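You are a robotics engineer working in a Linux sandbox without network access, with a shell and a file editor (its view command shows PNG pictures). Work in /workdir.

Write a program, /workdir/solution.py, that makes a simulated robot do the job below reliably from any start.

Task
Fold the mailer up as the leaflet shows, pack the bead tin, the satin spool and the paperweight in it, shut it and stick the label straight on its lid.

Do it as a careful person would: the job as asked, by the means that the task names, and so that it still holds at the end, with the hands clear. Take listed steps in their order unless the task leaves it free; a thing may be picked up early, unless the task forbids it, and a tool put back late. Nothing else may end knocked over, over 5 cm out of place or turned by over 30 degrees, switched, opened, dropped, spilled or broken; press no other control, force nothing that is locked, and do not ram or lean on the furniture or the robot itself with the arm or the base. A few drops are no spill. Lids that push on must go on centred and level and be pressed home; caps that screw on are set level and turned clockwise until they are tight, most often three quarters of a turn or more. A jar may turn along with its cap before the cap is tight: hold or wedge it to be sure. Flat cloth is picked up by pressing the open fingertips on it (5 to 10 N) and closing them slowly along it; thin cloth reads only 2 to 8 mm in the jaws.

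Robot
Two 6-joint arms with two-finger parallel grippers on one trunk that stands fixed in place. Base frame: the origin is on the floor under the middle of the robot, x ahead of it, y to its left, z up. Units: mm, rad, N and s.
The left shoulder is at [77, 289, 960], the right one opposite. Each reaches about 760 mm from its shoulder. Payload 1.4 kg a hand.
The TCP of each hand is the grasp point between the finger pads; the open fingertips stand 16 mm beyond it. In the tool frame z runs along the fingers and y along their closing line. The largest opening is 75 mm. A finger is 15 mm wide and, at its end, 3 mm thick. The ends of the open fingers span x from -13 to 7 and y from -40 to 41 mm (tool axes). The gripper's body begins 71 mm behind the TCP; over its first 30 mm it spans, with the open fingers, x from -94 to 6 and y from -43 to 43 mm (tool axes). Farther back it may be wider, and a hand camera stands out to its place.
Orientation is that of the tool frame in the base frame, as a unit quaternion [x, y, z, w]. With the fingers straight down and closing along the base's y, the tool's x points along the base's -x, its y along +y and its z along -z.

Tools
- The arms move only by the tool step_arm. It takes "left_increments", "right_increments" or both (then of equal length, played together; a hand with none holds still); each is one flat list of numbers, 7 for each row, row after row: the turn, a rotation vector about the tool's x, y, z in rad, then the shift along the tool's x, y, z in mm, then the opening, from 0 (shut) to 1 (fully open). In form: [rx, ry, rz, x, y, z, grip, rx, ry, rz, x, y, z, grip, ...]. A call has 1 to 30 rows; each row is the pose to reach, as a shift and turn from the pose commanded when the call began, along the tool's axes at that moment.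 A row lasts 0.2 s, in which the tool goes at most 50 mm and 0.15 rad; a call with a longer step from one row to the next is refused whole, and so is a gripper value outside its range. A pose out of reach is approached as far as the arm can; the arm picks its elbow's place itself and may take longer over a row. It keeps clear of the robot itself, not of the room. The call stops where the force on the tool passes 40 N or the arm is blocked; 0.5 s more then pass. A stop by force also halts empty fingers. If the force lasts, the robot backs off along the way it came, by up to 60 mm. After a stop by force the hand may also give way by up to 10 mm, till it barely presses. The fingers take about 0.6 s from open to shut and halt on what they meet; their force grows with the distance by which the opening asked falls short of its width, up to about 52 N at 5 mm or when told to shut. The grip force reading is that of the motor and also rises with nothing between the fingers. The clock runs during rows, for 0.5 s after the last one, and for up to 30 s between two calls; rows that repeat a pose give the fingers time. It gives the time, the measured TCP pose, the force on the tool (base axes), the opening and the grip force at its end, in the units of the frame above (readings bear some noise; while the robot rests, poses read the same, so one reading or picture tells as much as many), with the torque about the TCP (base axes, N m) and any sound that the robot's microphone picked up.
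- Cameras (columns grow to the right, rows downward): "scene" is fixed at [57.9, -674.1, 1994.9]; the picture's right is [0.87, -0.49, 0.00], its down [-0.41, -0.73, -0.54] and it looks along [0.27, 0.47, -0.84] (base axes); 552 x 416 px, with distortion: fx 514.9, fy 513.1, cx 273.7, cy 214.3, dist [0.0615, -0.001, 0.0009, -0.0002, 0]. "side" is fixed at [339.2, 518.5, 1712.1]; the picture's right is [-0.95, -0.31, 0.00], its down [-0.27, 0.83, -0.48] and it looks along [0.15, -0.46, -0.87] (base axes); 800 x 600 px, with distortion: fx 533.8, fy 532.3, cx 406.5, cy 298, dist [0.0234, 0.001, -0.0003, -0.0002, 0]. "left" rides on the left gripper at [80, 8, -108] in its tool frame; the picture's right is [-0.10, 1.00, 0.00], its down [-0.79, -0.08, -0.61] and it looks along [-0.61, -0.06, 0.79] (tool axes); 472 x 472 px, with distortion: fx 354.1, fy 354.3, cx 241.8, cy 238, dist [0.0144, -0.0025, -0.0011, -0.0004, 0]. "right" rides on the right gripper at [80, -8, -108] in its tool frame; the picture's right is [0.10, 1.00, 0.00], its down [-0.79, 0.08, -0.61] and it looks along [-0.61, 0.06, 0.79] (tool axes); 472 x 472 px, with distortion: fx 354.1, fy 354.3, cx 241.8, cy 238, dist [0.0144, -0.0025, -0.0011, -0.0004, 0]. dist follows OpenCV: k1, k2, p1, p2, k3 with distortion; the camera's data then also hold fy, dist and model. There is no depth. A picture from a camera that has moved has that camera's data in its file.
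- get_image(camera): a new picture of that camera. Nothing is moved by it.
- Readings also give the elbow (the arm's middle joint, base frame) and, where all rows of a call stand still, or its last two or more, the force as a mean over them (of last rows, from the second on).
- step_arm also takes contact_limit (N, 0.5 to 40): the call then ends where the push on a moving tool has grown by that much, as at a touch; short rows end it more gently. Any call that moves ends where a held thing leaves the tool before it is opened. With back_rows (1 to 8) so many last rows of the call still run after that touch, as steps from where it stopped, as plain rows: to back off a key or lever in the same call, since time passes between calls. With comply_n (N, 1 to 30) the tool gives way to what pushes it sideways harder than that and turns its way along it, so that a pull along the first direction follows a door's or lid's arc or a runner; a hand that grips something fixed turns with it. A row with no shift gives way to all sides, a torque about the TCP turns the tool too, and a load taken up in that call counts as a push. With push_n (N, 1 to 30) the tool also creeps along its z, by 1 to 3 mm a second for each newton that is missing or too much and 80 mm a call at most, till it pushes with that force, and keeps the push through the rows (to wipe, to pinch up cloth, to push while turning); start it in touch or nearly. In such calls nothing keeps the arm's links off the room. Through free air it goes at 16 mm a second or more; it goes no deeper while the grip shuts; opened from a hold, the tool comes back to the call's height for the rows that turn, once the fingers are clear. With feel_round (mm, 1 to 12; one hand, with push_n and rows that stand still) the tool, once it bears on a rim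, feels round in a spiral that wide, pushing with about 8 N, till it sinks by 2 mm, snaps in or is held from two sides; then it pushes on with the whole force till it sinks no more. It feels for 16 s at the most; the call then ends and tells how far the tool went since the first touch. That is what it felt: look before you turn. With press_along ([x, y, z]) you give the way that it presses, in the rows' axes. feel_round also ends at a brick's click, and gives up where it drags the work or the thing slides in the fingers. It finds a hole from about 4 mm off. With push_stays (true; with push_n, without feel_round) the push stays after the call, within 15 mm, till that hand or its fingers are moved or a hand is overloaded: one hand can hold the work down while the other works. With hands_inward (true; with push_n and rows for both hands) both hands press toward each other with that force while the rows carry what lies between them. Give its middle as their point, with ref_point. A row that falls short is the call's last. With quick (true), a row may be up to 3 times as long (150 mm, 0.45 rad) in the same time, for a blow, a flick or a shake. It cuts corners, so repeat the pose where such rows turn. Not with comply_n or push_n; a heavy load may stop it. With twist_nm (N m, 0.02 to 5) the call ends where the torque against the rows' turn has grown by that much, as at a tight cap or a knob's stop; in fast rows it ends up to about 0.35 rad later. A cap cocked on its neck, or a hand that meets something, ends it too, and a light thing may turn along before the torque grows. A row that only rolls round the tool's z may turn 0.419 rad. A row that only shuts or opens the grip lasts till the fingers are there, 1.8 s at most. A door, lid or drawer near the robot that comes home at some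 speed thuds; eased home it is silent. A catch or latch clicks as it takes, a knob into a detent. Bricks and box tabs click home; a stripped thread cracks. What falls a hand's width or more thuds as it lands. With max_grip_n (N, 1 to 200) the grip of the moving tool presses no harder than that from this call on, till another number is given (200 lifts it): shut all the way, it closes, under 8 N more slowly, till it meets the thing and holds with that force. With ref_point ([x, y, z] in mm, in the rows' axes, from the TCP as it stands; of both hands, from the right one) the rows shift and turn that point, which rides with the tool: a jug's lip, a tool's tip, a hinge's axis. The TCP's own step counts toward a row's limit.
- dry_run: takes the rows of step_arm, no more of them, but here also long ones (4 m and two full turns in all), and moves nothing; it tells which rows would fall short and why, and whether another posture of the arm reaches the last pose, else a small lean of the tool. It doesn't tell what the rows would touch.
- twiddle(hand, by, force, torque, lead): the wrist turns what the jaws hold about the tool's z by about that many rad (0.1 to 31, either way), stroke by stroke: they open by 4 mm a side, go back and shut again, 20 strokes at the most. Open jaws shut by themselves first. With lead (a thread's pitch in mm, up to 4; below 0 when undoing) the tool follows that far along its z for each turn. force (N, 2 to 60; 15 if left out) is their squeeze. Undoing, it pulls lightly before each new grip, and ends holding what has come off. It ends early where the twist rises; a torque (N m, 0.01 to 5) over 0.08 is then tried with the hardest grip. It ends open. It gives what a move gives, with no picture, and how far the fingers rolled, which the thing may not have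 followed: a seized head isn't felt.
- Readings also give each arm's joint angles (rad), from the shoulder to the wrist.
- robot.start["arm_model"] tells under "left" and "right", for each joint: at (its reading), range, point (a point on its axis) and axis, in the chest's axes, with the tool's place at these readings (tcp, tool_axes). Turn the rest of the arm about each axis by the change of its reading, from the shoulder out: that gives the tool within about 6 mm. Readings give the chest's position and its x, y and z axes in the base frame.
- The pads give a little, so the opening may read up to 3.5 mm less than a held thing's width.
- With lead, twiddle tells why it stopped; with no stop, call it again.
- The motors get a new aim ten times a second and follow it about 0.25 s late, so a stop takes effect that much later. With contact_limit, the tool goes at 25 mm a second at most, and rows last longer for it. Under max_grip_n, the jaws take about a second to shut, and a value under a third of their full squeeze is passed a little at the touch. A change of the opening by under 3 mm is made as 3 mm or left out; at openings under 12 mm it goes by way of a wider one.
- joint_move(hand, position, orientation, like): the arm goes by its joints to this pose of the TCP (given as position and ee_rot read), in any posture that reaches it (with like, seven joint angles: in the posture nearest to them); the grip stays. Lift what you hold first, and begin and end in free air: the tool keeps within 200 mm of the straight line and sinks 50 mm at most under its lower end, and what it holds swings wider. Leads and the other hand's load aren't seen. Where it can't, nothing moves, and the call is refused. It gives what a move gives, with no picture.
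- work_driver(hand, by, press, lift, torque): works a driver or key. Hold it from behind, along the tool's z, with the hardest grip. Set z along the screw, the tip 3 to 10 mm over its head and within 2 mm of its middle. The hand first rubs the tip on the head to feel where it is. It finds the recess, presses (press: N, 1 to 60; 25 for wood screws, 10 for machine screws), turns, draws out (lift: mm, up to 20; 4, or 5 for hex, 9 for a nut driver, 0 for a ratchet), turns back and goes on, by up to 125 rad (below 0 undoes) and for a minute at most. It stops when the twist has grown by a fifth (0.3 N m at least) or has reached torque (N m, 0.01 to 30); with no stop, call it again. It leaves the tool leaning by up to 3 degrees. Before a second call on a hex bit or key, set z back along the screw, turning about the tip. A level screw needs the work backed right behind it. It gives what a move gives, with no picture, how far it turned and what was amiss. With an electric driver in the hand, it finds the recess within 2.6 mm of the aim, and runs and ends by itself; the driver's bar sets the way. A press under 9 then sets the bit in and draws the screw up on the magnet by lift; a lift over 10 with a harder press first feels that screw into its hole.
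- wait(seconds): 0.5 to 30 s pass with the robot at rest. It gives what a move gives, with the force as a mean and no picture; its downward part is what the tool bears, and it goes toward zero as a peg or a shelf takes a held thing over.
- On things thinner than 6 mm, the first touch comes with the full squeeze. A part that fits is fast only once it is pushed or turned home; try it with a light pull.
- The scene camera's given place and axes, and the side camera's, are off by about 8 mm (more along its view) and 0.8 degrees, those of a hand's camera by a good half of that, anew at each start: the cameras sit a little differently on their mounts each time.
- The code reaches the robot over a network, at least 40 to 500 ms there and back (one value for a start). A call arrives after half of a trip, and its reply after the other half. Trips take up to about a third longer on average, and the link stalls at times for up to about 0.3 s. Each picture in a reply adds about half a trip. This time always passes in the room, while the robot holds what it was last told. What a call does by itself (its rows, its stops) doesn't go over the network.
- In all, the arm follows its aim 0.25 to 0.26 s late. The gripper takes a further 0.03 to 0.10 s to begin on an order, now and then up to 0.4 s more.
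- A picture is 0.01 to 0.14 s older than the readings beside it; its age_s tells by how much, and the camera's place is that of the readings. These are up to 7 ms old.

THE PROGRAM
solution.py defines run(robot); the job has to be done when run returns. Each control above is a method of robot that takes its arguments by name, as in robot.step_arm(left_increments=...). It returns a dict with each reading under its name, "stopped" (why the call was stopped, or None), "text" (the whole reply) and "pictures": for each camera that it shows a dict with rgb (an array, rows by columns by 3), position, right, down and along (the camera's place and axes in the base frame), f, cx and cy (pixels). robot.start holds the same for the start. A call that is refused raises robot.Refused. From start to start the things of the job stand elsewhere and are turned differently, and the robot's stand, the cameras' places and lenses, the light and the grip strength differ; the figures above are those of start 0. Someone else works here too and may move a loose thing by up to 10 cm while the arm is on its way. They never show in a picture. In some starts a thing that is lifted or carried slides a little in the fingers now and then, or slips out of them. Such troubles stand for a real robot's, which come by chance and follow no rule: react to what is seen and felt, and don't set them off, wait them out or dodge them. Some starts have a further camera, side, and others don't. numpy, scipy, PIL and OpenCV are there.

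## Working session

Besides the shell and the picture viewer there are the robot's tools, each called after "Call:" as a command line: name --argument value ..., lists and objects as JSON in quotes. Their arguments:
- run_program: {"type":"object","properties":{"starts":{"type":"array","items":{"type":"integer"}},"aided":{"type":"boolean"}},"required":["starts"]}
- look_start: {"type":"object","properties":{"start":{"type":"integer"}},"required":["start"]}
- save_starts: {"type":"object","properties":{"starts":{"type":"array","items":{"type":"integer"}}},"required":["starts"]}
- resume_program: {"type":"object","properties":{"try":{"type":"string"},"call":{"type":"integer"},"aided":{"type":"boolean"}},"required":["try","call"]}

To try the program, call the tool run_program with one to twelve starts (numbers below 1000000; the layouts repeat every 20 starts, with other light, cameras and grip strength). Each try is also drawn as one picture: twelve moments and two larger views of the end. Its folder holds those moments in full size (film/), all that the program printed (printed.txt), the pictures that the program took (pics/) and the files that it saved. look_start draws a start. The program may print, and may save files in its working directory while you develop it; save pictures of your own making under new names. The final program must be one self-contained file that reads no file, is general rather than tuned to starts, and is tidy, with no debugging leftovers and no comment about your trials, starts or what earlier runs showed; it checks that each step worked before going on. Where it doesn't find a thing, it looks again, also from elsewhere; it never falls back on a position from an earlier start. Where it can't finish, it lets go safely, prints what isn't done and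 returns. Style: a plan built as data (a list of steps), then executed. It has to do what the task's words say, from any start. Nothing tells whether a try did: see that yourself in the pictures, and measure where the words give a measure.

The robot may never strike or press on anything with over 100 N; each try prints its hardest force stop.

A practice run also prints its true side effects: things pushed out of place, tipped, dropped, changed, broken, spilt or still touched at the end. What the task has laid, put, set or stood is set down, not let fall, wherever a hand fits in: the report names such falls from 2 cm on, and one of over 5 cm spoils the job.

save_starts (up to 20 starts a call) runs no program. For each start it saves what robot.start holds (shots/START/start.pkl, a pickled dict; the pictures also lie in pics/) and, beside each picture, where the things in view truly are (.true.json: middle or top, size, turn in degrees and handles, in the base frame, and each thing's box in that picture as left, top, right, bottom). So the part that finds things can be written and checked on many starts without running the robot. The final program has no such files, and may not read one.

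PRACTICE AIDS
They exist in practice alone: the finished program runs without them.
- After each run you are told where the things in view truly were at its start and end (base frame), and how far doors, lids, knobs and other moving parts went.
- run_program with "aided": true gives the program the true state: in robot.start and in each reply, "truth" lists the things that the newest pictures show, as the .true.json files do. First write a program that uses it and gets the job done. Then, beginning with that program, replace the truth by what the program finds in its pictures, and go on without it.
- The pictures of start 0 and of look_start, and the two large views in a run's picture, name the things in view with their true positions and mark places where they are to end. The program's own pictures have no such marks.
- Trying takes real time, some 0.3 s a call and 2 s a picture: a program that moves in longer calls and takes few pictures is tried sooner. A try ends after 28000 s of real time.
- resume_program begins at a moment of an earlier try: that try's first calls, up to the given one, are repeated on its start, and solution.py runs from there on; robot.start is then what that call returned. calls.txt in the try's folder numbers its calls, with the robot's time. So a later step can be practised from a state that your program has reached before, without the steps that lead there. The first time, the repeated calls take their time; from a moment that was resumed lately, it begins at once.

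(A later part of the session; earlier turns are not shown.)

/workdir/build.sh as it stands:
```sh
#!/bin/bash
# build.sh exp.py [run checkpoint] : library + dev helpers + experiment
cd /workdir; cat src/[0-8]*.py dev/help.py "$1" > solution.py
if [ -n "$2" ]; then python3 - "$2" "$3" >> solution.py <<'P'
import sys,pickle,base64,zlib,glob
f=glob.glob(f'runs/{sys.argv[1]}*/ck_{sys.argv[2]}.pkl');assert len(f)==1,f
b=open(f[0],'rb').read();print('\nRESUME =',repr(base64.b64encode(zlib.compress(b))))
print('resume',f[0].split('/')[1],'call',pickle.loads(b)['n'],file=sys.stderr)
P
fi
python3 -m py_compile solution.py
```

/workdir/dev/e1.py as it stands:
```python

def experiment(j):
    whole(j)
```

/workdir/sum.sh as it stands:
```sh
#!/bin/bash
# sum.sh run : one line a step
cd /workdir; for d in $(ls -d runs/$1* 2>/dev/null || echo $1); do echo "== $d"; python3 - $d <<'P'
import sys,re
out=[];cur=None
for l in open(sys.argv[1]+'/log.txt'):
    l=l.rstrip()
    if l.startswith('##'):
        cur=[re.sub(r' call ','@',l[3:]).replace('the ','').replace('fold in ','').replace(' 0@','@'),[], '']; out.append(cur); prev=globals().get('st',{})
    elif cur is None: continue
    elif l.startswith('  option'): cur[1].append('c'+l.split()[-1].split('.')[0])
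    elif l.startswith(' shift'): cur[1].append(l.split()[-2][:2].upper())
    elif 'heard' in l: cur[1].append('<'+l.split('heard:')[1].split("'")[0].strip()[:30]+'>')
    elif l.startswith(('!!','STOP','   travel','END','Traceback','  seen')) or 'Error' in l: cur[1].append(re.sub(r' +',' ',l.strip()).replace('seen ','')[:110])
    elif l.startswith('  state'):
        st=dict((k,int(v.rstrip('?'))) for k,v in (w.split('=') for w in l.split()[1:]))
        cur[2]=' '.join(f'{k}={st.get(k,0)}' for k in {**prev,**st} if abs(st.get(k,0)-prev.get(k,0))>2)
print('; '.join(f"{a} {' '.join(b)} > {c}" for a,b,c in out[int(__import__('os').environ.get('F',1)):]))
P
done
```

```bash
cd /workdir && cat src/40_job.py src/45_look.py src/36_see.py
```

```text
# ---------------------------------------------------------------- the job

class Job(Machine):
    """What is known of the things, and the steps that are done to them."""

    def __init__(self, robot):
        super().__init__(robot)
        self.box = None             # the mailer's pose
        self.angles = dict.fromkeys(PANELS, 0.0)
        self.stirred = set()        # the panels that have been worked on since the last look
        self.edge = None            # the table's near edge
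        self.things = {}            # what else stands on the table, as something to keep clear of
        self.items = {}             # the poses of the tops of the things to pack, and of the label
        self.fixed = {}             # the fixed cameras' true places
        self.woods = {}             # how each camera shows the bare table
        self.rests = {}
        self.holder, self.down = None, 0    # the hand that pins the mailer, and how hard
        self.done = set()           # what has been done that no look can tell
        self.tries = Counter()

    # ------------------------------------------------------------ looking

    def rest_pose(self, arm):
        """Where a hand waits, and its camera sees the whole mailer from its own side, from as far off as its reach allows."""
        y = 40 * round(self.box.p[1] / 40)
        if (arm.name, y) not in self.rests:
            poses, costs, target = [], [], vec(385, y, TABLE + 50)
            for bearing, rise, distance, roll in product(range(110, 146, 5), range(38, 51, 3), range(380, 501, 15), (-10, 0, 10)):
                ray = -turn(Z, arm.side * bearing) @ vec(cosd(rise), 0, sind(rise))
                R = turn(ray, roll) @ hand(arm.side * bearing + 180, 64 - rise, arm.side * bearing + 180)
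                poses.append(Pose(target - distance * ray - R @ arm.true_mount().p, R))
                costs.append(((bearing - 120) / 10) ** 2 + ((rise - 46) / 4) ** 2 + (roll / 12) ** 2 - distance / 20)
            self.rests[arm.name, y] = poses[np.argmin(np.where(arm.posture(poses)[1] > 0.1, costs, np.inf))]
        return self.rests[arm.name, y]

    def resting(self, arm):
        return np.linalg.norm(arm.goal.p - self.rest_pose(arm).p) < 12

    def view(self, name):
        """A picture with its camera's true place."""
        camera, arm = self.picture(name), getattr(self, name, None)
        camera.pose = arm.pose * arm.true_mount() if arm else self.fixed.get(name, camera.pose)
        hide_robot(camera, self.arms)
        if self.woods.get(name) is None:
            self.woods[name] = camera.wood(80)
        if self.woods[name] is None:
            camera.free[:] = 0
        else:
            camera.balance(self.woods[name])
        return camera

    def views(self):
        for arm in self.arms:
            if not self.resting(arm):
                self.leave(arm)
        self.settle()
        return [self.view(name) for name in ("left", "right", *self.fixed)]

    def aside(self, arm, wide):
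        return arm.sweep(Pose((300, arm.side * wide, 960), hand(arm.side * 10)), OPENING)

    def find_blank(self):
        """Take the hands aside, and find the flat blank and, by it, the fixed cameras."""
        names, self.fixed = [name for name in self.robot.start["pictures"] if name not in ("left", "right")], {}
        for wide in (430, 520, 330):
            self.play({arm: self.aside(arm, wide) for arm in self.arms})
            cameras = [self.view(name) for name in names]
            half = [point for cut in CUTS for point in cut]
            score, self.box = spot(cameras, "mailer", TABLE, np.array(half + [(x, -y) for x, y in half[::-1]]), range(-60, 61, 2), 20,
                                   lambda grid: grid[..., 0] > 150)
            for name, camera in zip(names, cameras):
                share, placed, _ = place_camera(camera, self.box, [np.zeros(6)], (14, 8, 5, 3), (0.015, 8))
                LOG(' blank', name, round(score, 2), round(share, 2), self.box.p, round(self.box.yaw))
                if share > 0.4:
                    self.fixed[name] = placed.pose
            if self.fixed:
                return cameras
        raise Failed("the mailer is not to be seen")

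    def view_poses(self, arm, count):
        """Joint readings from which a hand sees the blank well, as unlike each other as its reach allows."""
        rng = np.random.default_rng(0)
        poses = []
        for _ in range(600):
            R = hand(rng.uniform(-110, 110)) @ turn(Y, rng.uniform(-5, 35)) @ turn(X, rng.uniform(-25, 25))
            target = self.box((rng.uniform(-20, 90), rng.uniform(-60, 60), 0))
            pose = Pose(target - R @ (unit(vec(-0.4, 0, 0.92)) * rng.uniform(230, 300) + vec(80, 0, -124)), R)
            if pose.p[2] > 835 and pose.p[0] > 270 and self.box.inv()(pose.p)[0] < 150:
                poses.append(pose)
        q, room = arm.posture(poses)
        q = q[room > 0.12]
        scaled = q * vec(2, 2, 1.5, 2, 2, 1)
        chosen = [int(np.argmin(np.abs(q[:, 5]) + np.abs(q[:, 4] - 1.57)))]
        while len(chosen) < min(count, len(q)):
            chosen.append(int(np.linalg.norm(scaled[:, None] - scaled[chosen], axis=2).min(axis=1).argmax()))
        return q[sorted(chosen, key=lambda i: q[i, 5])]

    def calibrate(self, arm):
        """Look at the blank from many postures, last from the hand's place of rest, and fit the arm's errors to that."""
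        views, seeds = [], [vec(a, b, 0, 0, 0, 0) for a in (0, -2, 2) for b in (0, -2, 2)]
        arm.errors = ARM_PRIOR[0].copy()
        for q in [*self.view_poses(arm, 9), None]:
            self.play({arm: arm.sweep(self.rest_pose(arm)) if q is None else arm.sweep_joints(q)})
            self.settle()
            camera = self.picture(arm.name).at(arm.pose * arm.true_mount())
            share, placed, edges = place_camera(camera, self.box, seeds, (30 if len(views) < 3 else 14, 14, 8, 5, 4))
            if share > 0.62:
                views.append((arm.q, arm.drift, placed, edges))
                fit_arm(arm, views, self.box)
        misfit = fit_arm(arm, views, self.box, finger_ends([v[2] for v in views], arm.true_mount())) if len(views) > 5 else np.inf
        LOG(arm.name, len(views), round(misfit, 2), (arm.errors - ARM_PRIOR[0]) / ARM_PRIOR[1])
        if misfit > 2.5:
            raise Failed(f"the {arm.name} hand's pictures of the blank do not fit together")

    def on_table(self, grid):
        return (self.edge.inv()(grid)[..., 0] > 10) & (self.things["leaflet"].distance(grid) > 10) & (grid[..., 0] < self.things["leaflet"].pose.p[0] + 40)

    def survey(self, cameras):
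        """Find the table's edge and what stands round the mailer."""
        blank = self.box(FLAT_EDGES[0])[:, 0]
        self.edge = spot(cameras, "table", TABLE, np.array([(30, 260), (0, 260), (0, -260), (30, -260)]), range(-12, 13, 2), 30,
                         lambda grid: (np.abs(grid[..., 0] - blank.min() + 35) < 50) & (np.abs(grid[..., 1] - self.box.p[1]) < 40))[1]
        foot = spot(cameras, "leaflet", TABLE, np.array([(60, 205), (0, 205), (0, -205), (60, -205)]), range(-12, 13, 2), 30,
                    lambda grid: (grid[..., 0] > blank.max()) & (np.abs(grid[..., 1] - self.box.p[1]) < 130))[1]
        self.things = {"leaflet": Slab(foot * Pose(R=turn(Y, -66)), [(-20, 260), (340, 260), (340, -260), (-20, -260)], -100, 4)}
        self.find_items(cameras)
        row = np.array([self.items[name].p for name in ITEMS])
        along = np.linalg.svd(row - row.mean(axis=0))[2][0]
        self.things["board"] = block(flat(*row.mean(axis=0)[:2], np.degrees(np.arctan2(along[1], along[0]))), 133, 63, BOARD + 1)
        self.find_feeder(cameras)
        LOG(' survey edge', self.edge.p, round(self.edge.yaw), 'foot', foot.p, round(foot.yaw), 'board', self.things["board"].pose.p, round(self.things["board"].pose.yaw))

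    def find_items(self, cameras):
        """Find each thing to pack: near where it was, or else near the others, or else wherever the right hand reaches."""
        for name in (name for name in ITEMS if name not in self.done):
            places = [(self.items[name].p, 140)] if name in self.items else [(pose.p, 240) for pose in self.items.values()]
            for near, within in places + [(self.right.points[0] * vec(1, 1, 0) + TABLE * Z, 650)]:
                score, pose = spot(cameras, name, TABLE + 22, closed(26 * np.array(ROUND)), [0], 14,
                                   lambda grid: self.on_table(grid) & (np.linalg.norm(grid - near, axis=2) < within))
                LOG('  item', name, round(score, 2), solid_error(name, pose))
                if score > 0.08:
                    self.note_item(name, pose)
                    break
            if name not in self.items:
                raise Failed(f"the {name} is not to be seen")

    def note_item(self, name, pose):
        on_board = "board" not in self.things or self.things["board"].distance(vec(*pose.p[:2], TABLE)) < 0
        self.items[name] = flat(*pose.p[:2], pose.yaw, TABLE + ITEM + BOARD * on_board)
        self.things[name] = Slab(flat(*pose.p[:2], 0), 29 * np.array(ROUND[::3]), -50, ITEM + BOARD)

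    def find_feeder(self, cameras):
        """Find the label's feeder, and look at the label from above."""
        arm, square = self.left, 62 * np.array([(1, 1), (1, -1), (-1, -1), (-1, 1)])
        score, feeder = spot(cameras, "feeder", TABLE + FEEDER / 2, closed(square), range(-45, 45, 10), 20,
                             lambda grid: self.on_table(grid) & (self.edge.inv()(grid)[..., 0] > 50))
        LOG('  feeder', round(score, 2), feeder.p)
        self.things["feeder"] = block(flat(*feeder.p[:2], feeder.yaw), 80, 80, FEEDER + 1)
        near, mount = flat(feeder.p[0] - 25, feeder.p[1], 0, TABLE + FEEDER), arm.true_mount()
        Rs = [hand(yaw) @ turn(Y, lean) for lean in (0, 10, -10, 20, -20) for yaw in (0, 25, -25, 50)]
        poses = [Pose(near.p - R @ (mount.p + 270 * unit(vec(-0.34, 0, 0.94))), R) for R in Rs]
        self.travel(arm, poses[np.argmax(np.minimum(arm.posture(poses)[1], 0.15))], OPENING)
        self.settle()
        self.items["label"] = find_solid(self.view(arm.name), "label", LABEL, 0, near, range(-60, 61, 5))
        self.things["feeder"] = block(self.items["label"] * Pose((39, 0, -FEEDER)), 62, 62, FEEDER + 1)

    def set_up(self):
        def measure():
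            cameras = self.find_blank()
            for arm in self.arms:
                self.calibrate(arm)
                if arm is self.left:
                    self.play({arm: self.aside(arm, 480)})
            self.play({self.left: self.left.sweep(self.rest_pose(self.left))})
            for name, camera in zip([name for name in self.robot.start["pictures"] if name not in ("left", "right")], cameras):
                camera.pose = self.fixed.get(name, camera.pose)
            self.survey(cameras + self.views())
            self.done.add("set up")

        return 0, measure

    def backdrop(self, camera):
        """Where a picture shows the leaflet, or what lies beyond the table's edge."""
        grid = camera.on_level(np.mgrid[:camera.lit.shape[0]:8, :camera.lit.shape[1]:8][::-1].reshape(2, -1).T, TABLE)
        return cv2.resize(np.uint8(~self.on_table(grid)).reshape(-(-camera.lit.shape[0] // 8), -1), camera.lit.shape[::-1])

    def estimate(self, cameras):
        """See where the mailer is and how its creases stand, starting from what should have become of it."""
        sights, box, angles = [Sight(camera, self.backdrop(camera)) for camera in cameras], self.box, self.angles
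        if "floor" in self.stirred:
            box = seek_place(sights, box, angles, 16)
        angles = seek_angles(sights, box, angles, self.stirred | {"back wall"}, 2)
        for _ in range(3):
            box, angles = refine(sights, seek_place(sights, box, angles, 8), angles)
            angles, before = seek_angles(sights, box, angles, HINGES, 8), angles
            if angles == before:
                break
        self.box, self.angles = box, {**angles, "floor": 0.0}
        for side in (side for side in SIDES if angles[side + " outer wall"] > 80):
            self.angles.update({name: 90.0 for name in HINGES if side in name and ("wall" in name or "ear" in name and angles[name] > 45)})

    def look(self):
        self.cameras = self.views()
        self.estimate(self.cameras)
        self.stirred = set()


# ---------------------------------------------------------------- seeing how the mailer lies

FACES = {name: Slab(Pose(), outline, -99, 99) for name, (*_, outline) in PANELS.items()}


def rim_of(name):
    """Points round a panel, their directions and outward normals, and for each the crease that it lies on, if any."""
    corners = CORNERS[name]
    points, along = np.swapaxes([(a + (b - a) * t, unit(b - a)) for a, b in zip(corners, np.roll(corners, -1, axis=0))
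                                 for t in np.linspace(0, 1, 2 + int(np.linalg.norm(b - a) / 7))[1:-1]], 0, 1)
    outward = np.cross(along, Z)
    outward *= np.sign(((points - corners.mean(axis=0)) * outward).sum(axis=1))[:, None]
    creases = np.full(len(points), "floor", object)
    for other, (parent, *_) in PANELS.items():
        if parent == name or other == PANELS[name][0]:
            creases[FACES[other].distance(points + 2.5 * outward) < 0] = other if parent == name else name
    return points, along, outward, creases


RIMS = {name: rim_of(name) for name in PANELS}


def borne_by(name):
    """A panel and those that hang on it."""
    return [name] + [panel for child in PANELS if PANELS[child][0] == name for panel in borne_by(child)]


class Sight:
    """What one picture says of the mailer."""

    def __init__(self, camera, backdrop):
        self.camera = copy.copy(camera)
        self.camera.free = camera.free & cv2.dilate(camera.lit, np.ones((5, 5)))
        self.pink = cv2.GaussianBlur(camera.pink, (0, 0), 0.7)
        self.light = cv2.GaussianBlur(camera.tint[..., 2], (0, 0), 1.0)
        self.card = np.clip((self.pink - 0.26) / 0.12, -1, np.where(backdrop, 0, 1)).astype(np.float32) * self.camera.free

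    def overlap(self, corners):
        """How much card, less how much else, these panels cover in the picture."""
        mask = np.zeros(self.card.shape, np.uint8)
        for outline in np.split(np.int32(4 * self.camera.project(np.vstack(corners))), np.cumsum([len(c) for c in corners])[:-1]):
            cv2.fillConvexPoly(mask, outline, 1, shift=2)
        return cv2.mean(self.card, mask)[0] * cv2.countNonZero(mask)

    def edges(self, poses, angles, names, reach):
        """Seek the rims of these panels where they are in view: (panels, points in them, strengths, pixels, normals)."""
        eyes, parts = {name: pose.inv()(self.camera.pose.p) for name, pose in poses.items()}, []
        for name in names:
            points, along, outward, creases = RIMS[name]
            keep = [crease == "floor" or abs(angles[crease]) > 30 for crease in creases]
            points = points[keep] + np.sign(eyes[name][2]) * CARD / 2 * Z
            parts.append((np.full(len(points), list(PANELS).index(name)), points, poses[name](points),
                          along[keep] @ poses[name].R.T, outward[keep] @ poses[name].R.T))
        panels, local, points, along, outward = map(np.concatenate, zip(*parts))
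        shown = self.camera.sample(self.camera.free, points[None])[0] > 0 if len(points) else np.zeros(0, bool)
        for name, pose in poses.items():
            inside, eye = pose.inv()(points - 3 * outward) - CARD / 2 * Z, eyes[name] - CARD / 2 * Z
            share = inside[:, 2] / (inside[:, 2] - eye[2] + 1e-9)
            shown &= (share <= 0) | (share >= 1) | (FACES[name].distance(inside + share[:, None] * (eye - inside)) > 0)
        return (panels[shown], local[shown], *self.camera.steps(self.pink, points[shown], along[shown], outward[shown], reach, self.light))


def agreement(sights, box, angles, names=(), reach=3):
    """How well the pictures agree with a state of the mailer: by what it covers, and by the rims of the named panels."""
    poses = panel_poses(box, angles)
    corners = [poses[name](CORNERS[name]) for name in PANELS]
    score = sum(sight.overlap(corners) for sight in sights) / 25 - 3 * max(0, TABLE - 4 - np.vstack(corners)[:, 2].min())
    return score + sum(np.sum(np.minimum(sight.edges(poses, angles, names, reach)[2] / 0.3, 1) - 0.4) for sight in sights if names)


def seek_place(sights, box, angles, stride):
    """Slide the mailer, in ever shorter steps, to where it covers most card."""
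    best = agreement(sights, box, angles), box
    while stride > 3:
        moves = [best[1] * flat(*(stride * way * vec(1, 1, 0.4)), 0) for way in np.vstack([np.eye(3), -np.eye(3)])]
        better = max(((agreement(sights, move, angles), move) for move in moves), key=lambda b: b[0])
        best, stride = (better, stride) if better[0] > best[0] + 3 else (best, stride / 2)
    return best[1]


def swings(name, angles):
    """The ways in which a crease can have come to rest, together with those that go with it."""
    side = name.split()[0]
    if "outer" in name:
        return [{name: a, side + " wall top": b / 2, side + " inner wall": b / 2}
                for a, b in [*product((0, 15), range(0, 121, 10)), *product(range(30, 71, 10), range(70, 141, 14)), (90, 180)]]
    if name == "back wall":
        return [{name: a, "floor": 0} for a in range(0, 116, 3)] + [{name: a, "floor": a} for a in range(9, 46, 3)]
    if "top" in name or "inner" in name or "ear" in name and angles[side + " outer wall"] > 30:
        return []
    return [{name: a} for a in range(-35, 116, 3 if name == "lid" else 5)]


def seek_angles(sights, box, angles, names, margin):
    """Swing each of these creases through its range. It stays as it is unless the pictures agree better by a margin."""
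    for name in (name for name in HINGES if name in names and swings(name, angles)):
        options = [{**angles, **change} for change in [{}, *swings(name, angles)]]
        scores = [agreement(sights, box, option, borne_by(name)) + margin * (i == 0) for i, option in enumerate(options)]
        angles = options[np.argmax(scores)]
    return angles


def refine(sights, box, angles):
    """Fit the mailer's place, its angles and each camera's aim to the rims that are found near where they should be."""
    cameras = [sight.camera for sight in sights]
    spreads = np.r_[10, 10, 5, np.full(len(HINGES), 4.0), np.full(2 * len(sights), 0.003)]

    def state(u):
        v = u * spreads
        aims = [camera.at(camera.pose * Pose(R=exp_rot((*aim, 0)))) for camera, aim in zip(cameras, v[3 + len(HINGES):].reshape(-1, 2))]
        return box * flat(*v[:3], 0), {**angles, **{name: angles[name] + d for name, d in zip(HINGES, v[3:])}}, aims

    def misfit(u):
        place, bends, aims = state(u)
        poses = panel_poses(place, bends).values()
        p, R = np.array([pose.p for pose in poses]), np.array([pose.R for pose in poses])
        return np.concatenate([(((aim.project(p[i] + (R[i] @ points[..., None])[..., 0]) - pixels) * normals).sum(axis=1))
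                               for aim, (i, points, _, pixels, normals) in zip(aims, found)])

    u = np.zeros(len(spreads))
    for reach in (8, 6, 4, 3, 3):
        place, bends, _ = state(u)
        found = [sight.edges(panel_poses(place, bends), bends, PANELS, reach) for sight in sights]
        strengths, miss = np.concatenate([f[2] for f in found]), misfit(u)
        J, step = np.transpose([misfit(u + 0.01 * e) - miss for e in np.eye(len(u))]) / 0.01, np.zeros(len(u))
        for _ in range(6):
            weights = np.clip(strengths / 0.2 - 0.4, 0, 1) / (1 + ((miss + J @ step) / (reach / 4)) ** 2) / 6
            step = -np.linalg.solve(J.T * weights @ J + np.eye(len(u)), J.T * weights @ miss + u)
        u += step
        for sight, aim in zip(sights, state(u)[2]):
            sight.camera = aim
    return state(u)[:2]
```

```bash
cd /workdir && cat src/70_pack.py src/75_lid.py src/78_label.py src/55_shift.py
```

```text
    # ------------------------------------------------------------ packing

    def grasp_key(self, name):
        """The Key in which the right hand takes a thing by its sides, leaning so that it will fit into the mailer."""
        item = self.items[name]
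        keys = [(self.right, Key(Pose(item.p - 12 * Z, hand(yaw) @ STOOP), OPENING), abs(yaw - 90 - self.box.yaw) / 60)
                for yaw in wrap(item.yaw + np.arange(0, 360, 90 if name == "paperweight" else 15))]
        return self.best_key(keys, [name, "board"])[2]

    def see_item(self, name, near):
        self.settle()
        return find_solid(self.view("right"), name, ITEMS[name], ITEM, near, range(-45, 45, 10) if name == "paperweight" else [0])

    def pick(self, name):
        """Go over a thing, and look till it is where the hand is headed for. Then lift it."""
        arm = self.right
        for _ in range(4):
            before = self.items[name]
            self.travel(arm, self.grasp_key(name).backed(60).pose, OPENING)
            self.note_item(name, self.see_item(name, before))
            if np.linalg.norm(self.items[name].p - before.p) < 10 and abs(wrap(self.items[name].yaw - before.yaw, 90)) < 15:
                break
        key = self.reach(arm, self.grasp_key(name)); show(self, 'at', arm)
        self.move(arm, 0.0, *[key.pose] * 7, max_grip_n=20); show(self, 'grip', arm)
        if not 42 < arm.opening < 54:
            raise Failed(f"the fingers have not got the {name} squarely")
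        arm.load = 28.0
        del self.things[name]
        self.move(arm, key.pose.shifted(70 * Z), step=12); show(self, 'up', arm)

    def in_mailer(self, points):
        return np.all(np.abs(self.box.inv()(points)[..., :2]) < (HALF_X, HALF_Y), axis=-1)

    def set_down(self, name, place, rim, over):
        """Lower what the right hand holds into the mailer till it rests, and let go. If it slips, it lies under the hand."""
        arm, near = self.right, place.shifted(12 * Z)
        try:
            self.travel(arm, over)
            self.move(arm, rim, near, near, step=8); show(self, 'over', arm)
            down = place.shifted(near.p - arm.pose.p)
            self.move(arm, down, down.shifted(-3 * Z), down.shifted(-3 * Z), step=3); show(self, 'down', arm)
        finally:
            arm.load, self.items[name] = 0.0, flat(*arm.pose.p[:2], 0, TABLE + ITEM)
        self.move(arm, arm.opening + 9, *[arm.goal] * 3, down.shifted(rim.p - place.p), over, OPENING, over, over, step=10, max_grip_n=200); show(self, 'out', arm)

    def pack(self, name, y, layer):
        """Take a thing from the board, set it down in the mailer, and look that it is there."""
        def put():
            self.find_items(self.cameras)
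            if self.in_mailer(self.items[name].p):
                self.things.pop(name, None)
                self.travel(arm, over, OPENING)
            else:
                self.pick(name)
                self.set_down(name, place, rim, over)
            self.settle()
            score, _ = spot([self.view(arm.name)], name, place.p[2] + 12, closed(26 * np.array(ROUND)), [0], 10, self.in_mailer); LOG('  packed', name, round(score, 2), solid_error(name, _)); items_in_box(self)
            if score > 0.08 or self.tries["pack the " + name] >= 2:
                self.done.add(name)

        arm, place = self.right, self.box * Pose((-2, y, CARD + ITEM * layer + 6), hand(90) @ STOOP)
        rim, over = place.shifted((64 - ITEM * layer) * Z), place.shifted(self.box.R @ vec(-10, 0, 82 - ITEM * layer))
        room = self.rate(arm, [Key(pose, 56) for pose in (place, place.towards(rim, 0.5), rim, over)], ["floor"])
        LOG('  place', room)
        return 16 - min(16, room[0]), put

    # ------------------------------------------------------------ shutting

    def fold_tuck(self):
        places = [(arm, "tuck", (267, arm.side * y)) for arm in self.arms for y in (0, 25)]
        return self.push(places, "tuck", 158, "lid", ((24, 1), (24, -1), (0, 0)), dwell=2, down=3)

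    def fold_wing(self, side):
        """Push at the wing's foot, where that does not tip the lid."""
        s, wing = 1 if side == "left" else -1, side + " lid wing"
        places = [(getattr(self, side), wing, (x, s * y)) for x, y in ((150, 114), (156, 119))]
        return self.push(places, wing, 171, "front wall", ((24, 1), (24, -1), (0, 0)), lambda a, load: {"lid": self.angles["lid"] + load * np.interp(a, (20, 100, 150), (6, 0, -2))}, dwell=1 if self.angles[wing] < 60 else 8, down=6)

    def straighten_wing(self, side):
        """A wing that has been bent before its time is in the way of the side's flap."""
        wing = side + " lid wing"
        places = [(getattr(self, side), wing, (x, SIDES[side] * y)) for x, y in ((150, 114), (165, 122), (185, 122))]
        return self.push(places, wing, -22, "lid", ((24, 1), (24, -1), (0, 0)), down=3)

    def shut_keys(self, y, yaw, first_lean):
        """Take the fold between lid and tuck flap in the open jaws, swing it down so that the flap passes inside the front
        wall, and then press the lid home with the rear finger."""
        low, bent, tucked, keys = self.angles["lid"], self.angles["tuck"], 117, []
        lids = [low] * 5 + [*np.linspace(low, max(low, 50), 2 + int(max(0, 50 - low) / 7))[1:], 56, 62, 68]
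        tucks = [*np.linspace(bent - 14, tucked - 6, 5), *[tucked] * (len(lids) - 5)]
        states = [(lid, tuck, np.interp(lid, (0, 60), (first_lean, 36)), 0) for lid, tuck in zip(lids, tucks)]
        states += [(68, 105, 25, 4), (68, 105, 14, 11), (68, 105, 5, 20), (70, 104, 0, 28), (74, 102, 0, 28), (78, 100, 0, 28), (84, 95, 0, 28), (90, 90, 0, 28), (92, 90, 0, 28)]
        for lid, tuck, lean, wider in states:
            poses = panel_poses(self.box, {**self.angles, "lid": lid, "tuck": tuck})
            R = self.box.R @ turn(Y, -lean) @ hand(yaw)
            back, on_lid, on_tuck = R[:, 1] * np.sign(R[:, 1] @ self.box.R[:, 0]), poses["lid"].R[:, 2], poses["tuck"].R[:, 2]
            if not wider:
                front = poses["tuck"]((221.5 + 36, y, 0))
                opening = max((front - poses["lid"].p) @ on_lid / -(back @ on_lid), (poses["lid"]((222.5, y, 0)) - front) @ back)
                opening += np.interp(tuck, (bent - 14, tucked - 6), (8, 0))
                rear, grasp = front + opening * back, (poses["lid"].inv()(front + opening * back), opening)
                bending = max(0, tuck - bent) / (peak_for(bent) - bent) * strength("tuck") / 36
                force = bending * on_tuck + np.interp(lid - low, (0, 10), (0, strength("lid") / (grasp[0][0] - 117))) * on_lid
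            else:
                rear, opening = poses["lid"](grasp[0]), min(72, grasp[1] + wider)
                force = np.interp(lid, (68, 84, 92), (3, 4, 9)) * on_lid
            keys.append(Key(Pose(rear - opening / 2 * back, R), opening, Press(force), {"lid": lid, "tuck": tuck}))
            keys[-1].firm = not wider and lid in (50, 68)
        keys[-3].peak = True
        return [keys[0].backed(25)] + keys + [keys[-1].backed(5), keys[-1].backed(50)]

    def shut(self):
        def close():
            self.stirred = {"lid", "tuck", "left lid wing", "right lid wing"}
            self.make_way(arm)
            self.travel(arm, keys[0].pose, keys[0].opening)
            off = self.track(arm, keys[1:-4])
            self.follow(arm, [key.aimed(off) for key in keys[-4:-2] + keys[-3:-2] * 4]); show(self, 'pressed', arm)
            self.follow(arm, keys[-2:], step=7); show(self, 'off')
            self.angles.update(lid=90, tuck=90)
            self.leave(arm)

        options = [(arm, self.shut_keys(y * arm.side, yaw, lean)) for lean in (-4, 4, 12) for arm in self.arms for y in (0, 15) for yaw in (-90, 90)]
        costs = [16 - min(16, self.rate(arm, keys, ["lid", "tuck"])[0]) for arm, keys in options]
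        LOG('  shut', np.round(costs))
        arm, keys = options[int(np.argmin(costs))]
        return min(costs), close

    def press_lid(self):
        """Press the lid's front edge down till the fingertips are level with the rim."""
        def press():
            self.stirred = {"lid"}
            self.pin(arm, key, 12)
            self.move(arm, *[key.pose] * 5); show(self, 'pressed', arm)
            if arm.pose.p[2] < key.pose.p[2] + 6:
                self.angles.update(lid=90, tuck=90)
                self.done.add("lid")
            self.unpin(arm, key)

        cost, arm, key = self.dab_key(-32, self.arms)
        return cost, press

    # ------------------------------------------------------------ labelling

    def label_key(self):
        """How well, and in what Key, the left hand can take the label by its free end and lay it on the lid."""
        arm, lid = self.left, self.box * Pose((0, 0, WALL + CARD))
        grips = [Pose((-15 - 13 * cosd(pitch), 0, 13 * sind(pitch)), turn(Y, pitch - 90) @ hand(yaw) @ turn(Y, spin))
                 for pitch in (20, 27, 34, 41, 48) for yaw in (-90, 90) for spin in range(-60, 61, 15)]
        rows, joints = self.key_rows(arm, [Key(lid * grip.shifted(d), 0) for d in ((-40, 0, 12), (0, 0, 0), (12, 0, 45), (12, 0, 85)) for grip in grips])
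        later = np.min([100 * joints, *self.room(arm, rows, touching=LID_PANELS).values()], axis=0).reshape(4, -1).min(axis=0)
        later = np.minimum(later, 100 * arm.posture([self.items["label"] * grip.shifted((20, 0, 85)) for grip in grips])[1])
        options = [(arm, Key(self.items["label"] * grip, 56), -12 * grip.R[2, 2] + 8 * abs(grip.R[1, 2]) + 2 * max(0, 8 - room)) for grip, room in zip(grips, later)]
        return self.best_key(options, ["feeder"])[::2]

    def peel(self):
        """Pinch the label's free end and lift it off its feeder. Tells where the fingertips hold it."""
        self.find_feeder(self.cameras)
        arm, label, key = self.left, self.items["label"], self.label_key()[1]
        grip = label.inv() * key.pose
        key = self.reach(arm, key); show(self, 'at', arm); zoom(self, 'at', label.p)
        self.move(arm, 0.0, *[key.pose] * 6); show(self, 'shut', arm); zoom(self, 'shut', label.p)
        LOG('  held', label.inv()(arm.pose.p), grip.p, grip.R[:, 2])
        self.move(arm, key.pose.shifted(label.R @ vec(8, 0, 40)), key.pose.shifted(label.R @ vec(20, 0, 85)), step=4); show(self, 'up', arm); zoom(self, 'up', label.p)
        return grip

    def dab_key(self, x, arms):
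        """How well, by which hand and in what Key two fingertips can best bear on the lid."""
        keys = [(arm, Key(self.box * Pose((x, 0, WALL + CARD + 6 * abs(R[2, 0])), R), 30), 5 * (1 + R[2, 2]) + abs(yaw) / 30)
                for arm in arms for yaw in (-90, -45, 0, 45, 90) for lean in (0, 15, -15, 30, -30) for R in [hand(yaw) @ turn(Y, lean)]]
        return self.best_key(keys, ["lid"], None if len(arms) == 1 else [])

    def lay(self, grip):
        """Set the label's far end on the lid, let the rest down after it, and hold it there while the left hand lets go."""
        def at(a, up=0):
            return self.box * grip.shifted((60 - 60 * cosd(a), 0, WALL + CARD + up + 60 * sind(a)))

        arm, slope = self.left, np.degrees(np.arccos(abs(grip.R[2, 1]))) + 7
        arm.load = 55.0
        self.travel(arm, at(slope, 45))
        arm.load = 0.0
        self.move(arm, *[at(slope, 12)] * 2, step=5); show(self, 'over', arm); zoom(self, 'over', self.box((0, 0, 65)))
        off = at(slope, 12).p - arm.pose.p
        self.move(arm, *[at(a).shifted(off) for a in (*np.linspace(slope, 0, 5), 0)], step=3); show(self, 'lay', arm); zoom(self, 'lay', self.box((0, 0, 65)), 110, 'right', *self.fixed)
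        pin = self.dab_key(18, [self.right])[2]
        self.pin(self.right, pin, 8); show(self, 'pin', self.right); zoom(self, 'pin', self.box((0, 0, 65)))
        here = arm.goal
        self.move(arm, 14, *[here] * 4, *[here.shifted(self.box.R @ vec(-d, 0, 4 + d / 5)) for d in (15, 40)], step=3); show(self, 'out', arm); zoom(self, 'out', self.box((0, 0, 65)))
        self.leave(arm)
        self.unpin(self.right, pin)
        self.leave(self.right)

    def labelled(self):
        """Whether the last look showed the middle of the lid white, and no longer pink."""
        grid = self.box(np.array([[(x, y, WALL + CARD) for x in range(-30, 31, 5)] for y in range(-20, 21, 5)]))
        reds = np.concatenate([camera.sample(camera.tint[..., 0], grid)[camera.sample(camera.free, grid) > 0] for camera in self.cameras])
        return np.median(reds) < 0.05

    def lay_label(self):
        return self.label_key()[0], lambda: self.lay(self.peel())

    def press_label(self):
        def dab():
            for x in (30, 0, -30):
                self.pin(arm, key.shifted(x * self.box.R[:, 0]), 10); show(self, 'dab', arm)
                self.unpin(arm, key)
            self.leave(arm); zoom(self, 'end', self.box((0, 0, 65)))
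            self.done.add("label pressed")

        cost, arm, key = self.dab_key(0, self.arms)
        return cost, dab

    def best_key(self, options, touching, other_rows=[]):
        """Of these (arm, key, cost), the one with most room at the key and on the way to it: (cost, arm, key)."""
        best = (np.inf,)
        for arm in self.arms:
            mine = [(key, cost) for a, key, cost in options if a is arm]
            if mine:
                rows, joints = self.key_rows(arm, [key.backed(up) for up in (0, 45) for key, _ in mine])
                room = np.min([100 * joints, *self.room(arm, rows, None, touching, other_rows).values()], axis=0).reshape(2, -1).min(axis=0)
                costs = 18 - np.minimum(room, 18) + [cost for _, cost in mine]
                best = min(best, (costs.min(), arm, mine[costs.argmin()][0]), key=lambda b: b[0])
        LOG('  best_key', round(best[0], 1), best[1].name, (self.box.inv() * best[2].pose).p, (self.box.inv() * best[2].pose).R.T.ravel())
        return best

    def reach(self, arm, key):
        """Bring the fingertips to a key along the fingers, having made up for what they miss by just before it."""
        self.make_way(arm)
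        self.travel(arm, key.backed(45).pose, key.opening)
        self.move(arm, key.backed(10).pose, key.backed(10).pose, step=10)
        key = key.aimed(key.backed(10).pose.p - arm.pose.p)
        self.move(arm, key.pose, key.pose, step=4)
        return key

    # ------------------------------------------------------------ shifting the mailer

    def free_place(self, x, y, yaw):
        """The pose nearest to this one to which the mailer can be slid with room round it, and stays on the table."""
        poses = panel_poses(Pose(), self.angles)
        points = np.vstack([poses[name](np.c_[rim + (np.roll(rim, 1, axis=0) - rim) * t, np.zeros(len(rim))])
                            for name in PANELS for rim in [np.array(PANELS[name][3])] for t in (0, 0.33, 0.67)])
        places = [flat(x + dx, v, yaw) for dx in range(-70, 51, 10) for v in range(-120, 261, 10)]
        moved = np.array([[self.box.towards(place, t)(points) for t in (0, 0.3, 0.6, 1)] for place in places])
        gaps = np.min([thing.distance(moved).min(axis=2) for thing in self.things.values()], axis=0)
        costs = [((place.p[0] - x) / 14) ** 2 + ((place.p[1] - y) / 50) ** 2 + max(0, 66 - self.edge.inv()(place.p)[0]) ** 2 / 10 for place in places]
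        costs += np.maximum(0, 28 - gaps[:, 3]) ** 2 / 20 + np.maximum(0, np.minimum(gaps[:, 0], 8) - gaps.min(axis=1)) ** 2
        return places[np.argmin(costs)]

    def shift(self, target):
        """Slide the mailer to a place, in the way that leaves more room, if there is one. A way that has failed counts as tighter."""
        flaps = max(abs(self.angles[side + " outer wall"]) + abs(self.rolled(side)) for side in SIDES)
        ways = [way for way, possible in ((self.slide, flaps < 20), (self.drag, self.angles["front wall"] > 60)) if possible]
        cost, action, way = min([(cost + 8 * self.tries[way.__name__], action, way) for way in ways for cost, action in [way(target)]],
                                key=lambda option: option[0], default=(np.inf, None, None))
        LOG(' shift', target.p[:2], round(target.yaw), way and way.__name__, round(cost))
        if cost > 40:
            return False
        self.stirred = {"floor"}
        self.tries[way.__name__] += 1
        action()
        self.box = target
        self.look()
        if self.near(target):
            self.tries[way.__name__] = 0
        return True

    def slide(self, target):
        """Slide the mailer over the table, with two fingertips on each of its side flaps."""
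        def go():
            for arm, grip in keys.items():
                self.pin(arm, Key(start * grip, PINS[1]), 6)
            count = 2 + int(max(np.linalg.norm((target * grip).p - (start * grip).p) for grip in keys.values()) / 4)
            ways = {arm: [start.towards(target, t) * grip for t in np.linspace(0, 1, count)] for arm, grip in keys.items()}
            self.play({arm: arm.line(Press(2.5 * unit(way[-1].p - way[0].p) - 6 * Z), *way, way[-1]) for arm, way in ways.items()})
            for _ in range(3):
                lags = {arm: ((target * grip).p - arm.pose.p) * vec(1, 1, 0) for arm, grip in keys.items()}
                if np.linalg.norm(list(lags.values()), axis=1).max() > 3:
                    self.play({arm: arm.line(*[arm.goal.shifted(lag)] * 2, step=4) for arm, lag in lags.items()})
            self.play({arm: arm.line(Press(-6 * Z), *[Pose((*arm.pose.p[:2], arm.goal.p[2]), arm.goal.R)] * 2, step=5) for arm in self.arms})
            self.box = target
            for arm in self.arms:
                self.unpin(arm, Key(arm.goal, PINS[1]))
                self.leave(arm)

        start, keys, cost = self.box, {}, 0
        for arm in self.arms:
            grips = [Pose((0, arm.side * y, CARD + 6 * abs(R[2, 0])), R) for y in (115, 135, 180, 200) for yaw in range(-120, 121, 15)
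                     for R in (hand(yaw) @ turn(Y, lean) for lean in (0, 15, -15, 30))]
            rooms = []
            for self.box in (target, start):
                rows, joints = self.key_rows(arm, [Key(self.box * grip, PINS[1]).backed(up) for up in (0, 45) for grip in grips])
                rooms += [joints * 100, *self.room(arm, rows, touching=[n for n in PANELS if "wall" in n and arm.name in n], other_rows=[]).values()]
                centres, radii = arm_balls(arm, rows)
                rooms.append((arm.side * self.box.inv()(centres)[..., 1] - radii)[:, :-8].min(axis=1) - 10)
            room = np.minimum(np.reshape(rooms, (-1, len(grips))).min(axis=0), 20)
            best = np.argmax(room - [10 * grip.R[2, 2] + 0.02 * abs(grip.p[1]) for grip in grips])
            keys[arm], cost = grips[best], max(cost, 18 - room[best])
        return cost, go

    def drag(self, target):
        """Slide the mailer by its front wall or, once it is shut, with two fingertips on its lid."""
        def go():
            at = self.reach(arm, key).pose
            end = target * start.inv() * at
            self.move(arm, Press(-5 * Z) if shut else 0.0, *[at] * 5); show(self, 'pinched', arm)
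            self.move(arm, end, end, end, step=6, swing=2); show(self, 'dragged', arm)
            self.box = target
            end = Pose((*arm.pose.p[:2], end.p[2]), end.R)
            self.move(arm, Press(), key.opening, *[end] * 3, end.shifted(-45 * end.R[:, 2]), step=10)
            self.leave(arm)

        start, shut, options = self.box, self.angles["lid"] > 75, []
        touching = ["lid" if shut else "front wall"]
        for arm in self.arms:
            on_lid = [Key(start * Pose((0, 0, WALL + 6 * abs(R[2, 0])), R), PINS[0]) for yaw in range(-90, 91, 30) for R in (hand(yaw), hand(yaw) @ turn(Y, -15))]
            keys, self.box = on_lid if shut else [key for key, _ in self.pinches(arm, "front wall")], target
            rows, joints = self.key_rows(arm, [Key(target * start.inv() * key.pose, key.opening) for key in keys])
            later, self.box = np.min([100 * joints, *self.room(arm, rows, None, touching, []).values()], axis=0), start
            options += [(arm, key, 10 * (1 + key.pose.R[2, 2]) + 2 * max(0, 10 - room)) for key, room in zip(keys, later)]
        cost, arm, key = self.best_key(options, touching)
        return cost, go
```

```bash
cd /workdir && export OMP_NUM_THREADS=1 OPENBLAS_NUM_THREADS=1 && ./build.sh dev/e1.py && (MD=/tmp/mock9 timeout 560 python3 dev/mock.py 9 2>&1 | tail -3 & MD=/tmp/mock8 timeout 560 python3 dev/mock.py 8 2>&1 | tail -3; wait); ./sum.sh /tmp/mock9 | cut -c1-2500
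```

```text
END 28 tries 1459.6999999999998
mock 8 t 1460 cpu 142 ok
END 28 tries 1492.0000000000002
mock 9 t 1492 cpu 145 ok
== /tmp/mock9
start back wall@3 c9 SL > bw=38; start front wall@40 c11 > fw=52; lift front wall@64 c2 > fw=90 Lfe=-12 Rfe=-12; lift back wall@80 c1 > bw=64; raise back wall@95 c1 > bw=90 Lbe=-24 Rbe=-24; start right back ear@111 c44 c4 DR > Rbe=45; right back ear@136 c8 > Rbe=86; start left back ear@152 c16 c18 c16 c10 SL > Lbe=45; left back ear@183 c8 > Lbe=86; right front ear@201 c4 > Rfe=86; left front ear@219 c6 > Lfe=86; crease right side@239 cinf c21 c14 SL > Riw=39; roll right side@265 c7 > Riw=86 Row=91 Rwt=86; seat right tabs@303 c1 > ; crease left side@312 cinf c6 DR > Liw=39; roll left side@334 c0 > Liw=86 Low=91 Lwt=86; seat left tabs@365 c1 > ; pack paperweight@374 c12 DR > ; pack satin spool@400 c15 > ; pack bead tin@415 c12 > ; fold tuck flap@431 c11 DR > tuck=86; fold left wing@463 c4 > Llidwg=93; fold right wing@486 c3 > Rlidwg=93; swing lid down@507 c2 DR > tuck=90 lid=90; press lid home@538 c0 > ; lay label on lid@545 c7 > ; press label on@562 c0 END cpu 143 > 
```

Call:
run_program --starts '[48,69,64,79,80,81,82,85,87,92,93,97]' --aided true

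```text
start 48: the program ran to its end; ended at 2149 s after 861 calls; force stops 0; side effects: none; picture: runs/096_start48/film.png
truly, at the start (base frame, mm): mailer middle [362.0, 151.0, 741.0], turned -53.0 degrees; bead tin middle [358.0, -192.0, 758.0], turned -102.0 degrees; mailer inside top [365.0, 154.0, 743.0], turned -53.0 degrees; satin spool middle [274.0, -165.0, 758.0], turned -102.0 degrees; paperweight middle [445.0, -206.0, 758.0], turned -96.0 degrees; label middle [279.0, 497.0, 815.0], turned -116.0 degrees; mailer left outer wall middle [289.0, 247.0, 741.0], turned to -0.0 degrees (shut 90.0, open 0.0); mailer left wall top middle [268.0, 275.0, 741.0], turned to 0.0 degrees (shut 90.0, open 0.0); mailer left back ear middle [363.0, 289.0, 741.0], turned to 0.0 degrees (shut 90.0, open 0.0); mailer left inner wall middle [247.0, 302.0, 741.0], turned to 0.0 degrees (shut 90.0, open 0.0); mailer left front ear middle [229.0, 187.0, 741.0], turned to -0.0 degrees (shut 90.0, open 0.0); mailer back wall middle [430.0, 203.0, 741.0], turned to -0.0 degrees (shut 90.0, open 0.0); mailer front wall middle [294.0, 100.0, 741.0], turned to 0.0 degrees (shut 90.0, open 0.0); mailer left lid wing middle [436.0, 334.0, 741.0], turned to 0.0 degrees (shut 90.0, open 0.0); mailer lid middle [497.0, 254.0, 741.0], turned to -0.0 degrees (shut 90.0, open 0.0); label feeder middle [313.0, 480.0, 777.0], turned -116.0 degrees
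truly, at the end (base frame, mm): mailer middle [349.0, 42.0, 741.0], turned -117.0 degrees; bead tin middle [358.0, -192.0, 758.0], turned -102.0 degrees; mailer inside top [352.0, 40.0, 743.0], turned -117.0 degrees; satin spool middle [274.0, -165.0, 758.0], turned -102.0 degrees; paperweight middle [445.0, -206.0, 758.0], turned -96.0 degrees; label middle [279.0, 497.0, 815.0], turned -116.0 degrees; mailer right lid wing middle [352.0, -72.0, 857.0], turned to -0.8 degrees (shut 90.0, open 0.0); mailer tuck flap middle [398.0, 17.0, 937.0], turned to 0.2 degrees (shut 90.0, open 0.0); mailer right wall top middle [310.0, -34.0, 805.0], turned to 89.1 degrees (shut 90.0, open 0.0); mailer lid middle [398.0, 17.0, 857.0], turned to 0.2 degrees (shut 90.0, open 0.0); mailer right outer wall middle [309.0, -37.0, 773.0], turned to 89.6 degrees (shut 90.0, open 0.0); mailer left lid wing middle [444.0, 106.0, 857.0], turned to -0.0 degrees (shut 90.0, open 0.0); mailer right inner wall middle [312.0, -30.0, 774.0], turned to 90.3 degrees (shut 90.0, open 0.0); mailer left wall top middle [388.0, 118.0, 805.0], turned to 89.3 degrees (shut 90.0, open 0.0); order picking board middle [359.0, -187.0, 744.0], turned -102.0 degrees; mailer left front ear middle [361.0, 132.0, 772.0], turned to 89.5 degrees (shut 90.0, open 0.0)
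truly, parts that move: mailer left outer wall turns from 90 (shut) to 0 (open) degrees: -0 at the start, -0.4 to 90.4 on the way, 89.6 at the end; mailer left wall top turns from 90 (shut) to 0 (open) degrees: 0 at the start, -0.6 to 99.5 on the way, 89.3 at the end; mailer left back ear turns from 90 (shut) to 0 (open) degrees: 0 at the start, -14 to 145.4 on the way, 89.5 at the end; mailer left inner wall turns from 90 (shut) to 0 (open) degrees: 0 at the start, 0 to 107.2 on the way, 90.1 at the end; mailer left front ear turns from 90 (shut) to 0 (open) degrees: -0 at the start, -23.4 to 154.8 on the way, 89.5 at the end; mailer back wall turns from 90 (shut) to 0 (open) degrees: -0 at the start, -0 to 148.4 on the way, 89.4 at the end; mailer front wall turns from 90 (shut) to 0 (open) degrees: 0 at the start, 0 to 145.7 on the way, 89.3 at the end; mailer left lid wing turns from 90 (shut) to 0 (open) degrees: 0 at the start, 0 to 0 on the way, -0 at the end
crease the right side: the card's edge keeps slipping off the finger
crease the right side: the card's edge keeps slipping off the finger
roll the right side: the card does not give way
pack the paperweight: the paperweight is not to be seen where it should be
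pack the paperweight: the paperweight is not to be seen where it should be
pack the paperweight: the paperweight is not to be seen where it should be
pack the paperweight: the paperweight is not to be seen where it should be
pack the paperweight: the paperweight is not to be seen where it should be
STOP could not pack the paperweight

start 69: the program ran to its end; ended at 2205 s after 777 calls; force stops 0; side effects: none; picture: runs/096_start69/film.png
truly, at the start (base frame, mm): mailer middle [413.0, 211.0, 741.0], turned -97.0 degrees; bead tin middle [463.0, -108.0, 758.0], turned -90.0 degrees; mailer inside top [417.0, 210.0, 743.0], turned -97.0 degrees; satin spool middle [375.0, -98.0, 758.0], turned -90.0 degrees; paperweight middle [551.0, -104.0, 758.0], turned -84.0 degrees; label middle [430.0, 530.0, 815.0], turned -120.0 degrees; mailer front wall middle [328.0, 222.0, 741.0], turned to 0.0 degrees (shut 90.0, open 0.0); mailer left front ear middle [343.0, 329.0, 741.0], turned to -0.0 degrees (shut 90.0, open 0.0); mailer left outer wall middle [428.0, 330.0, 741.0], turned to -0.0 degrees (shut 90.0, open 0.0); mailer left wall top middle [433.0, 364.0, 741.0], turned to 0.0 degrees (shut 90.0, open 0.0); mailer left inner wall middle [437.0, 398.0, 741.0], turned to 0.0 degrees (shut 90.0, open 0.0); mailer right front ear middle [315.0, 114.0, 741.0], turned to -0.0 degrees (shut 90.0, open 0.0); mailer back wall middle [498.0, 200.0, 741.0], turned to -0.0 degrees (shut 90.0, open 0.0); mailer left back ear middle [510.0, 308.0, 741.0], turned to 0.0 degrees (shut 90.0, open 0.0); mailer right outer wall middle [397.0, 92.0, 741.0], turned to -0.0 degrees (shut 90.0, open 0.0); mailer right wall top middle [393.0, 57.0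, 741.0], turned to 0.0 degrees (shut 90.0, open 0.0)
truly, at the end (base frame, mm): mailer middle [394.0, 198.0, 741.0], turned -84.0 degrees; bead tin middle [463.0, -108.0, 758.0], turned -90.0 degrees; mailer inside top [398.0, 199.0, 743.0], turned -84.0 degrees; satin spool middle [375.0, -98.0, 758.0], turned -90.0 degrees; paperweight middle [551.0, -104.0, 758.0], turned -84.0 degrees; label middle [430.0, 530.0, 815.0], turned -120.0 degrees; mailer left lid wing middle [450.0, 304.0, 856.0], turned to -0.4 degrees (shut 90.0, open 0.0); mailer tuck flap middle [469.0, 206.0, 936.0], turned to 0.2 degrees (shut 90.0, open 0.0); mailer left front ear middle [353.0, 280.0, 773.0], turned to 89.4 degrees (shut 90.0, open 0.0); mailer right inner wall middle [403.0, 99.0, 809.0], turned to 71.6 degrees (shut 90.0, open 0.0); mailer lid middle [460.0, 205.0, 856.0], turned to -0.8 degrees (shut 90.0, open 0.0); mailer right lid wing middle [470.0, 105.0, 856.0], turned to -0.9 degrees (shut 90.0, open 0.0); mailer right wall top middle [406.0, 71.0, 794.0], turned to 34.8 degrees (shut 90.0, open 0.0); mailer left back ear middle [419.0, 287.0, 774.0], turned to 87.7 degrees (shut 90.0, open 0.0); mailer left inner wall middle [375.0, 386.0, 742.0], turned to 0.1 degrees (shut 90.0, open 0.0); mailer left wall top middle [379.0, 352.0, 742.0], turned to 0.8 degrees (shut 90.0, open 0.0)
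truly, parts that move: mailer front wall turns from 90 (shut) to 0 (open) degrees: 0 at the start, 0 to 147.7 on the way, 85.3 at the end; mailer left front ear turns from 90 (shut) to 0 (open) degrees: -0 at the start, -27.8 to 154.6 on the way, 89.4 at the end; mailer left outer wall turns from 90 (shut) to 0 (open) degrees: -0 at the start, -0.1 to 1.2 on the way, 0.3 at the end; mailer left wall top turns from 90 (shut) to 0 (open) degrees: 0 at the start, -0.7 to 1 on the way, 0.8 at the end; mailer left inner wall turns from 90 (shut) to 0 (open) degrees: 0 at the start, -0.2 to 0.8 on the way, 0.1 at the end; mailer right front ear turns from 90 (shut) to 0 (open) degrees: -0 at the start, -26.9 to 155.1 on the way, 89.1 at the end; mailer back wall turns from 90 (shut) to 0 (open) degrees: -0 at the start, -0 to 148.1 on the way, 84.2 at the end; mailer left back ear turns from 90 (shut) to 0 (open) degrees: 0 at the start, -13.6 to 151.8 on the way, 87.7 at the end
roll the right side: the card does not give way
STOP could not roll the right side

start 64: the program ran to its end; ended at 2446 s after 961 calls; force stops 0; side effects: none; picture: runs/096_start64/film.png
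truly, at the start (base frame, mm): mailer middle [371.0, 108.0, 742.0], turned -102.0 degrees; bead tin middle [391.0, -178.0, 758.0], turned -76.0 degrees; mailer inside top [375.0, 108.0, 743.0], turned -102.0 degrees; satin spool middle [303.0, -190.0, 758.0], turned -76.0 degrees; paperweight middle [475.0, -152.0, 758.0], turned -70.0 degrees; label middle [368.0, 478.0, 815.0], turned -97.0 degrees; mailer right inner wall middle [332.0, -77.0, 742.0], turned to -0.1 degrees (shut 90.0, open 0.0); mailer left outer wall middle [397.0, 226.0, 742.0], turned to -0.0 degrees (shut 90.0, open 0.0); mailer front wall middle [288.0, 126.0, 742.0], turned to -0.0 degrees (shut 90.0, open 0.0); mailer left front ear middle [312.0, 232.0, 742.0], turned to -0.0 degrees (shut 90.0, open 0.0); mailer right wall top middle [339.0, -43.0, 742.0], turned to -0.0 degrees (shut 90.0, open 0.0); order picking board middle [389.0, -173.0, 745.0], turned -76.0 degrees; mailer left wall top middle [404.0, 260.0, 742.0], turned to 0.0 degrees (shut 90.0, open 0.0); mailer right outer wall middle [346.0, -9.0, 742.0], turned to 0.0 degrees (shut 90.0, open 0.0); mailer left back ear middle [476.0, 197.0, 742.0], turned to 0.0 degrees (shut 90.0, open 0.0); mailer back wall middle [455.0, 91.0, 741.0], turned to 0.1 degrees (shut 90.0, open 0.0)
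truly, at the end (base frame, mm): label middle [382.0, 107.0, 805.0], turned -115.0 degrees; mailer left wall top middle [412.0, 190.0, 805.0], turned to 89.9 degrees (shut 90.0, open 0.0); mailer left front ear middle [384.0, 203.0, 772.0], turned to 89.5 degrees (shut 90.0, open 0.0); mailer front wall middle [326.0, 136.0, 773.0], turned to 89.3 degrees (shut 90.0, open 0.0); mailer tuck flap middle [329.0, 135.0, 772.0], turned to 88.5 degrees (shut 90.0, open 0.0); mailer lid middle [375.0, 113.0, 802.0], turned to 91.1 degrees (shut 90.0, open 0.0); mailer left lid wing middle [408.0, 180.0, 779.0], turned to 95.5 degrees (shut 90.0, open 0.0); mailer right wall top middle [339.0, 36.0, 805.0], turned to 89.2 degrees (shut 90.0, open 0.0); mailer left outer wall middle [413.0, 193.0, 773.0], turned to 89.6 degrees (shut 90.0, open 0.0); mailer left inner wall middle [410.0, 187.0, 774.0], turned to 89.5 degrees (shut 90.0, open 0.0); mailer right outer wall middle [337.0, 33.0, 773.0], turned to 89.6 degrees (shut 90.0, open 0.0); mailer right lid wing middle [344.0, 44.0, 779.0], turned to 93.9 degrees (shut 90.0, open 0.0); mailer right inner wall middle [340.0, 39.0, 774.0], turned to 90.1 degrees (shut 90.0, open 0.0); order picking board middle [389.0, -173.0, 744.0], turned -76.0 degrees; label feeder middle [406.0, 473.0, 777.0], turned -97.0 degrees; mailer back wall middle [423.0, 90.0, 773.0], turned to 91.1 degrees (shut 90.0, open 0.0)
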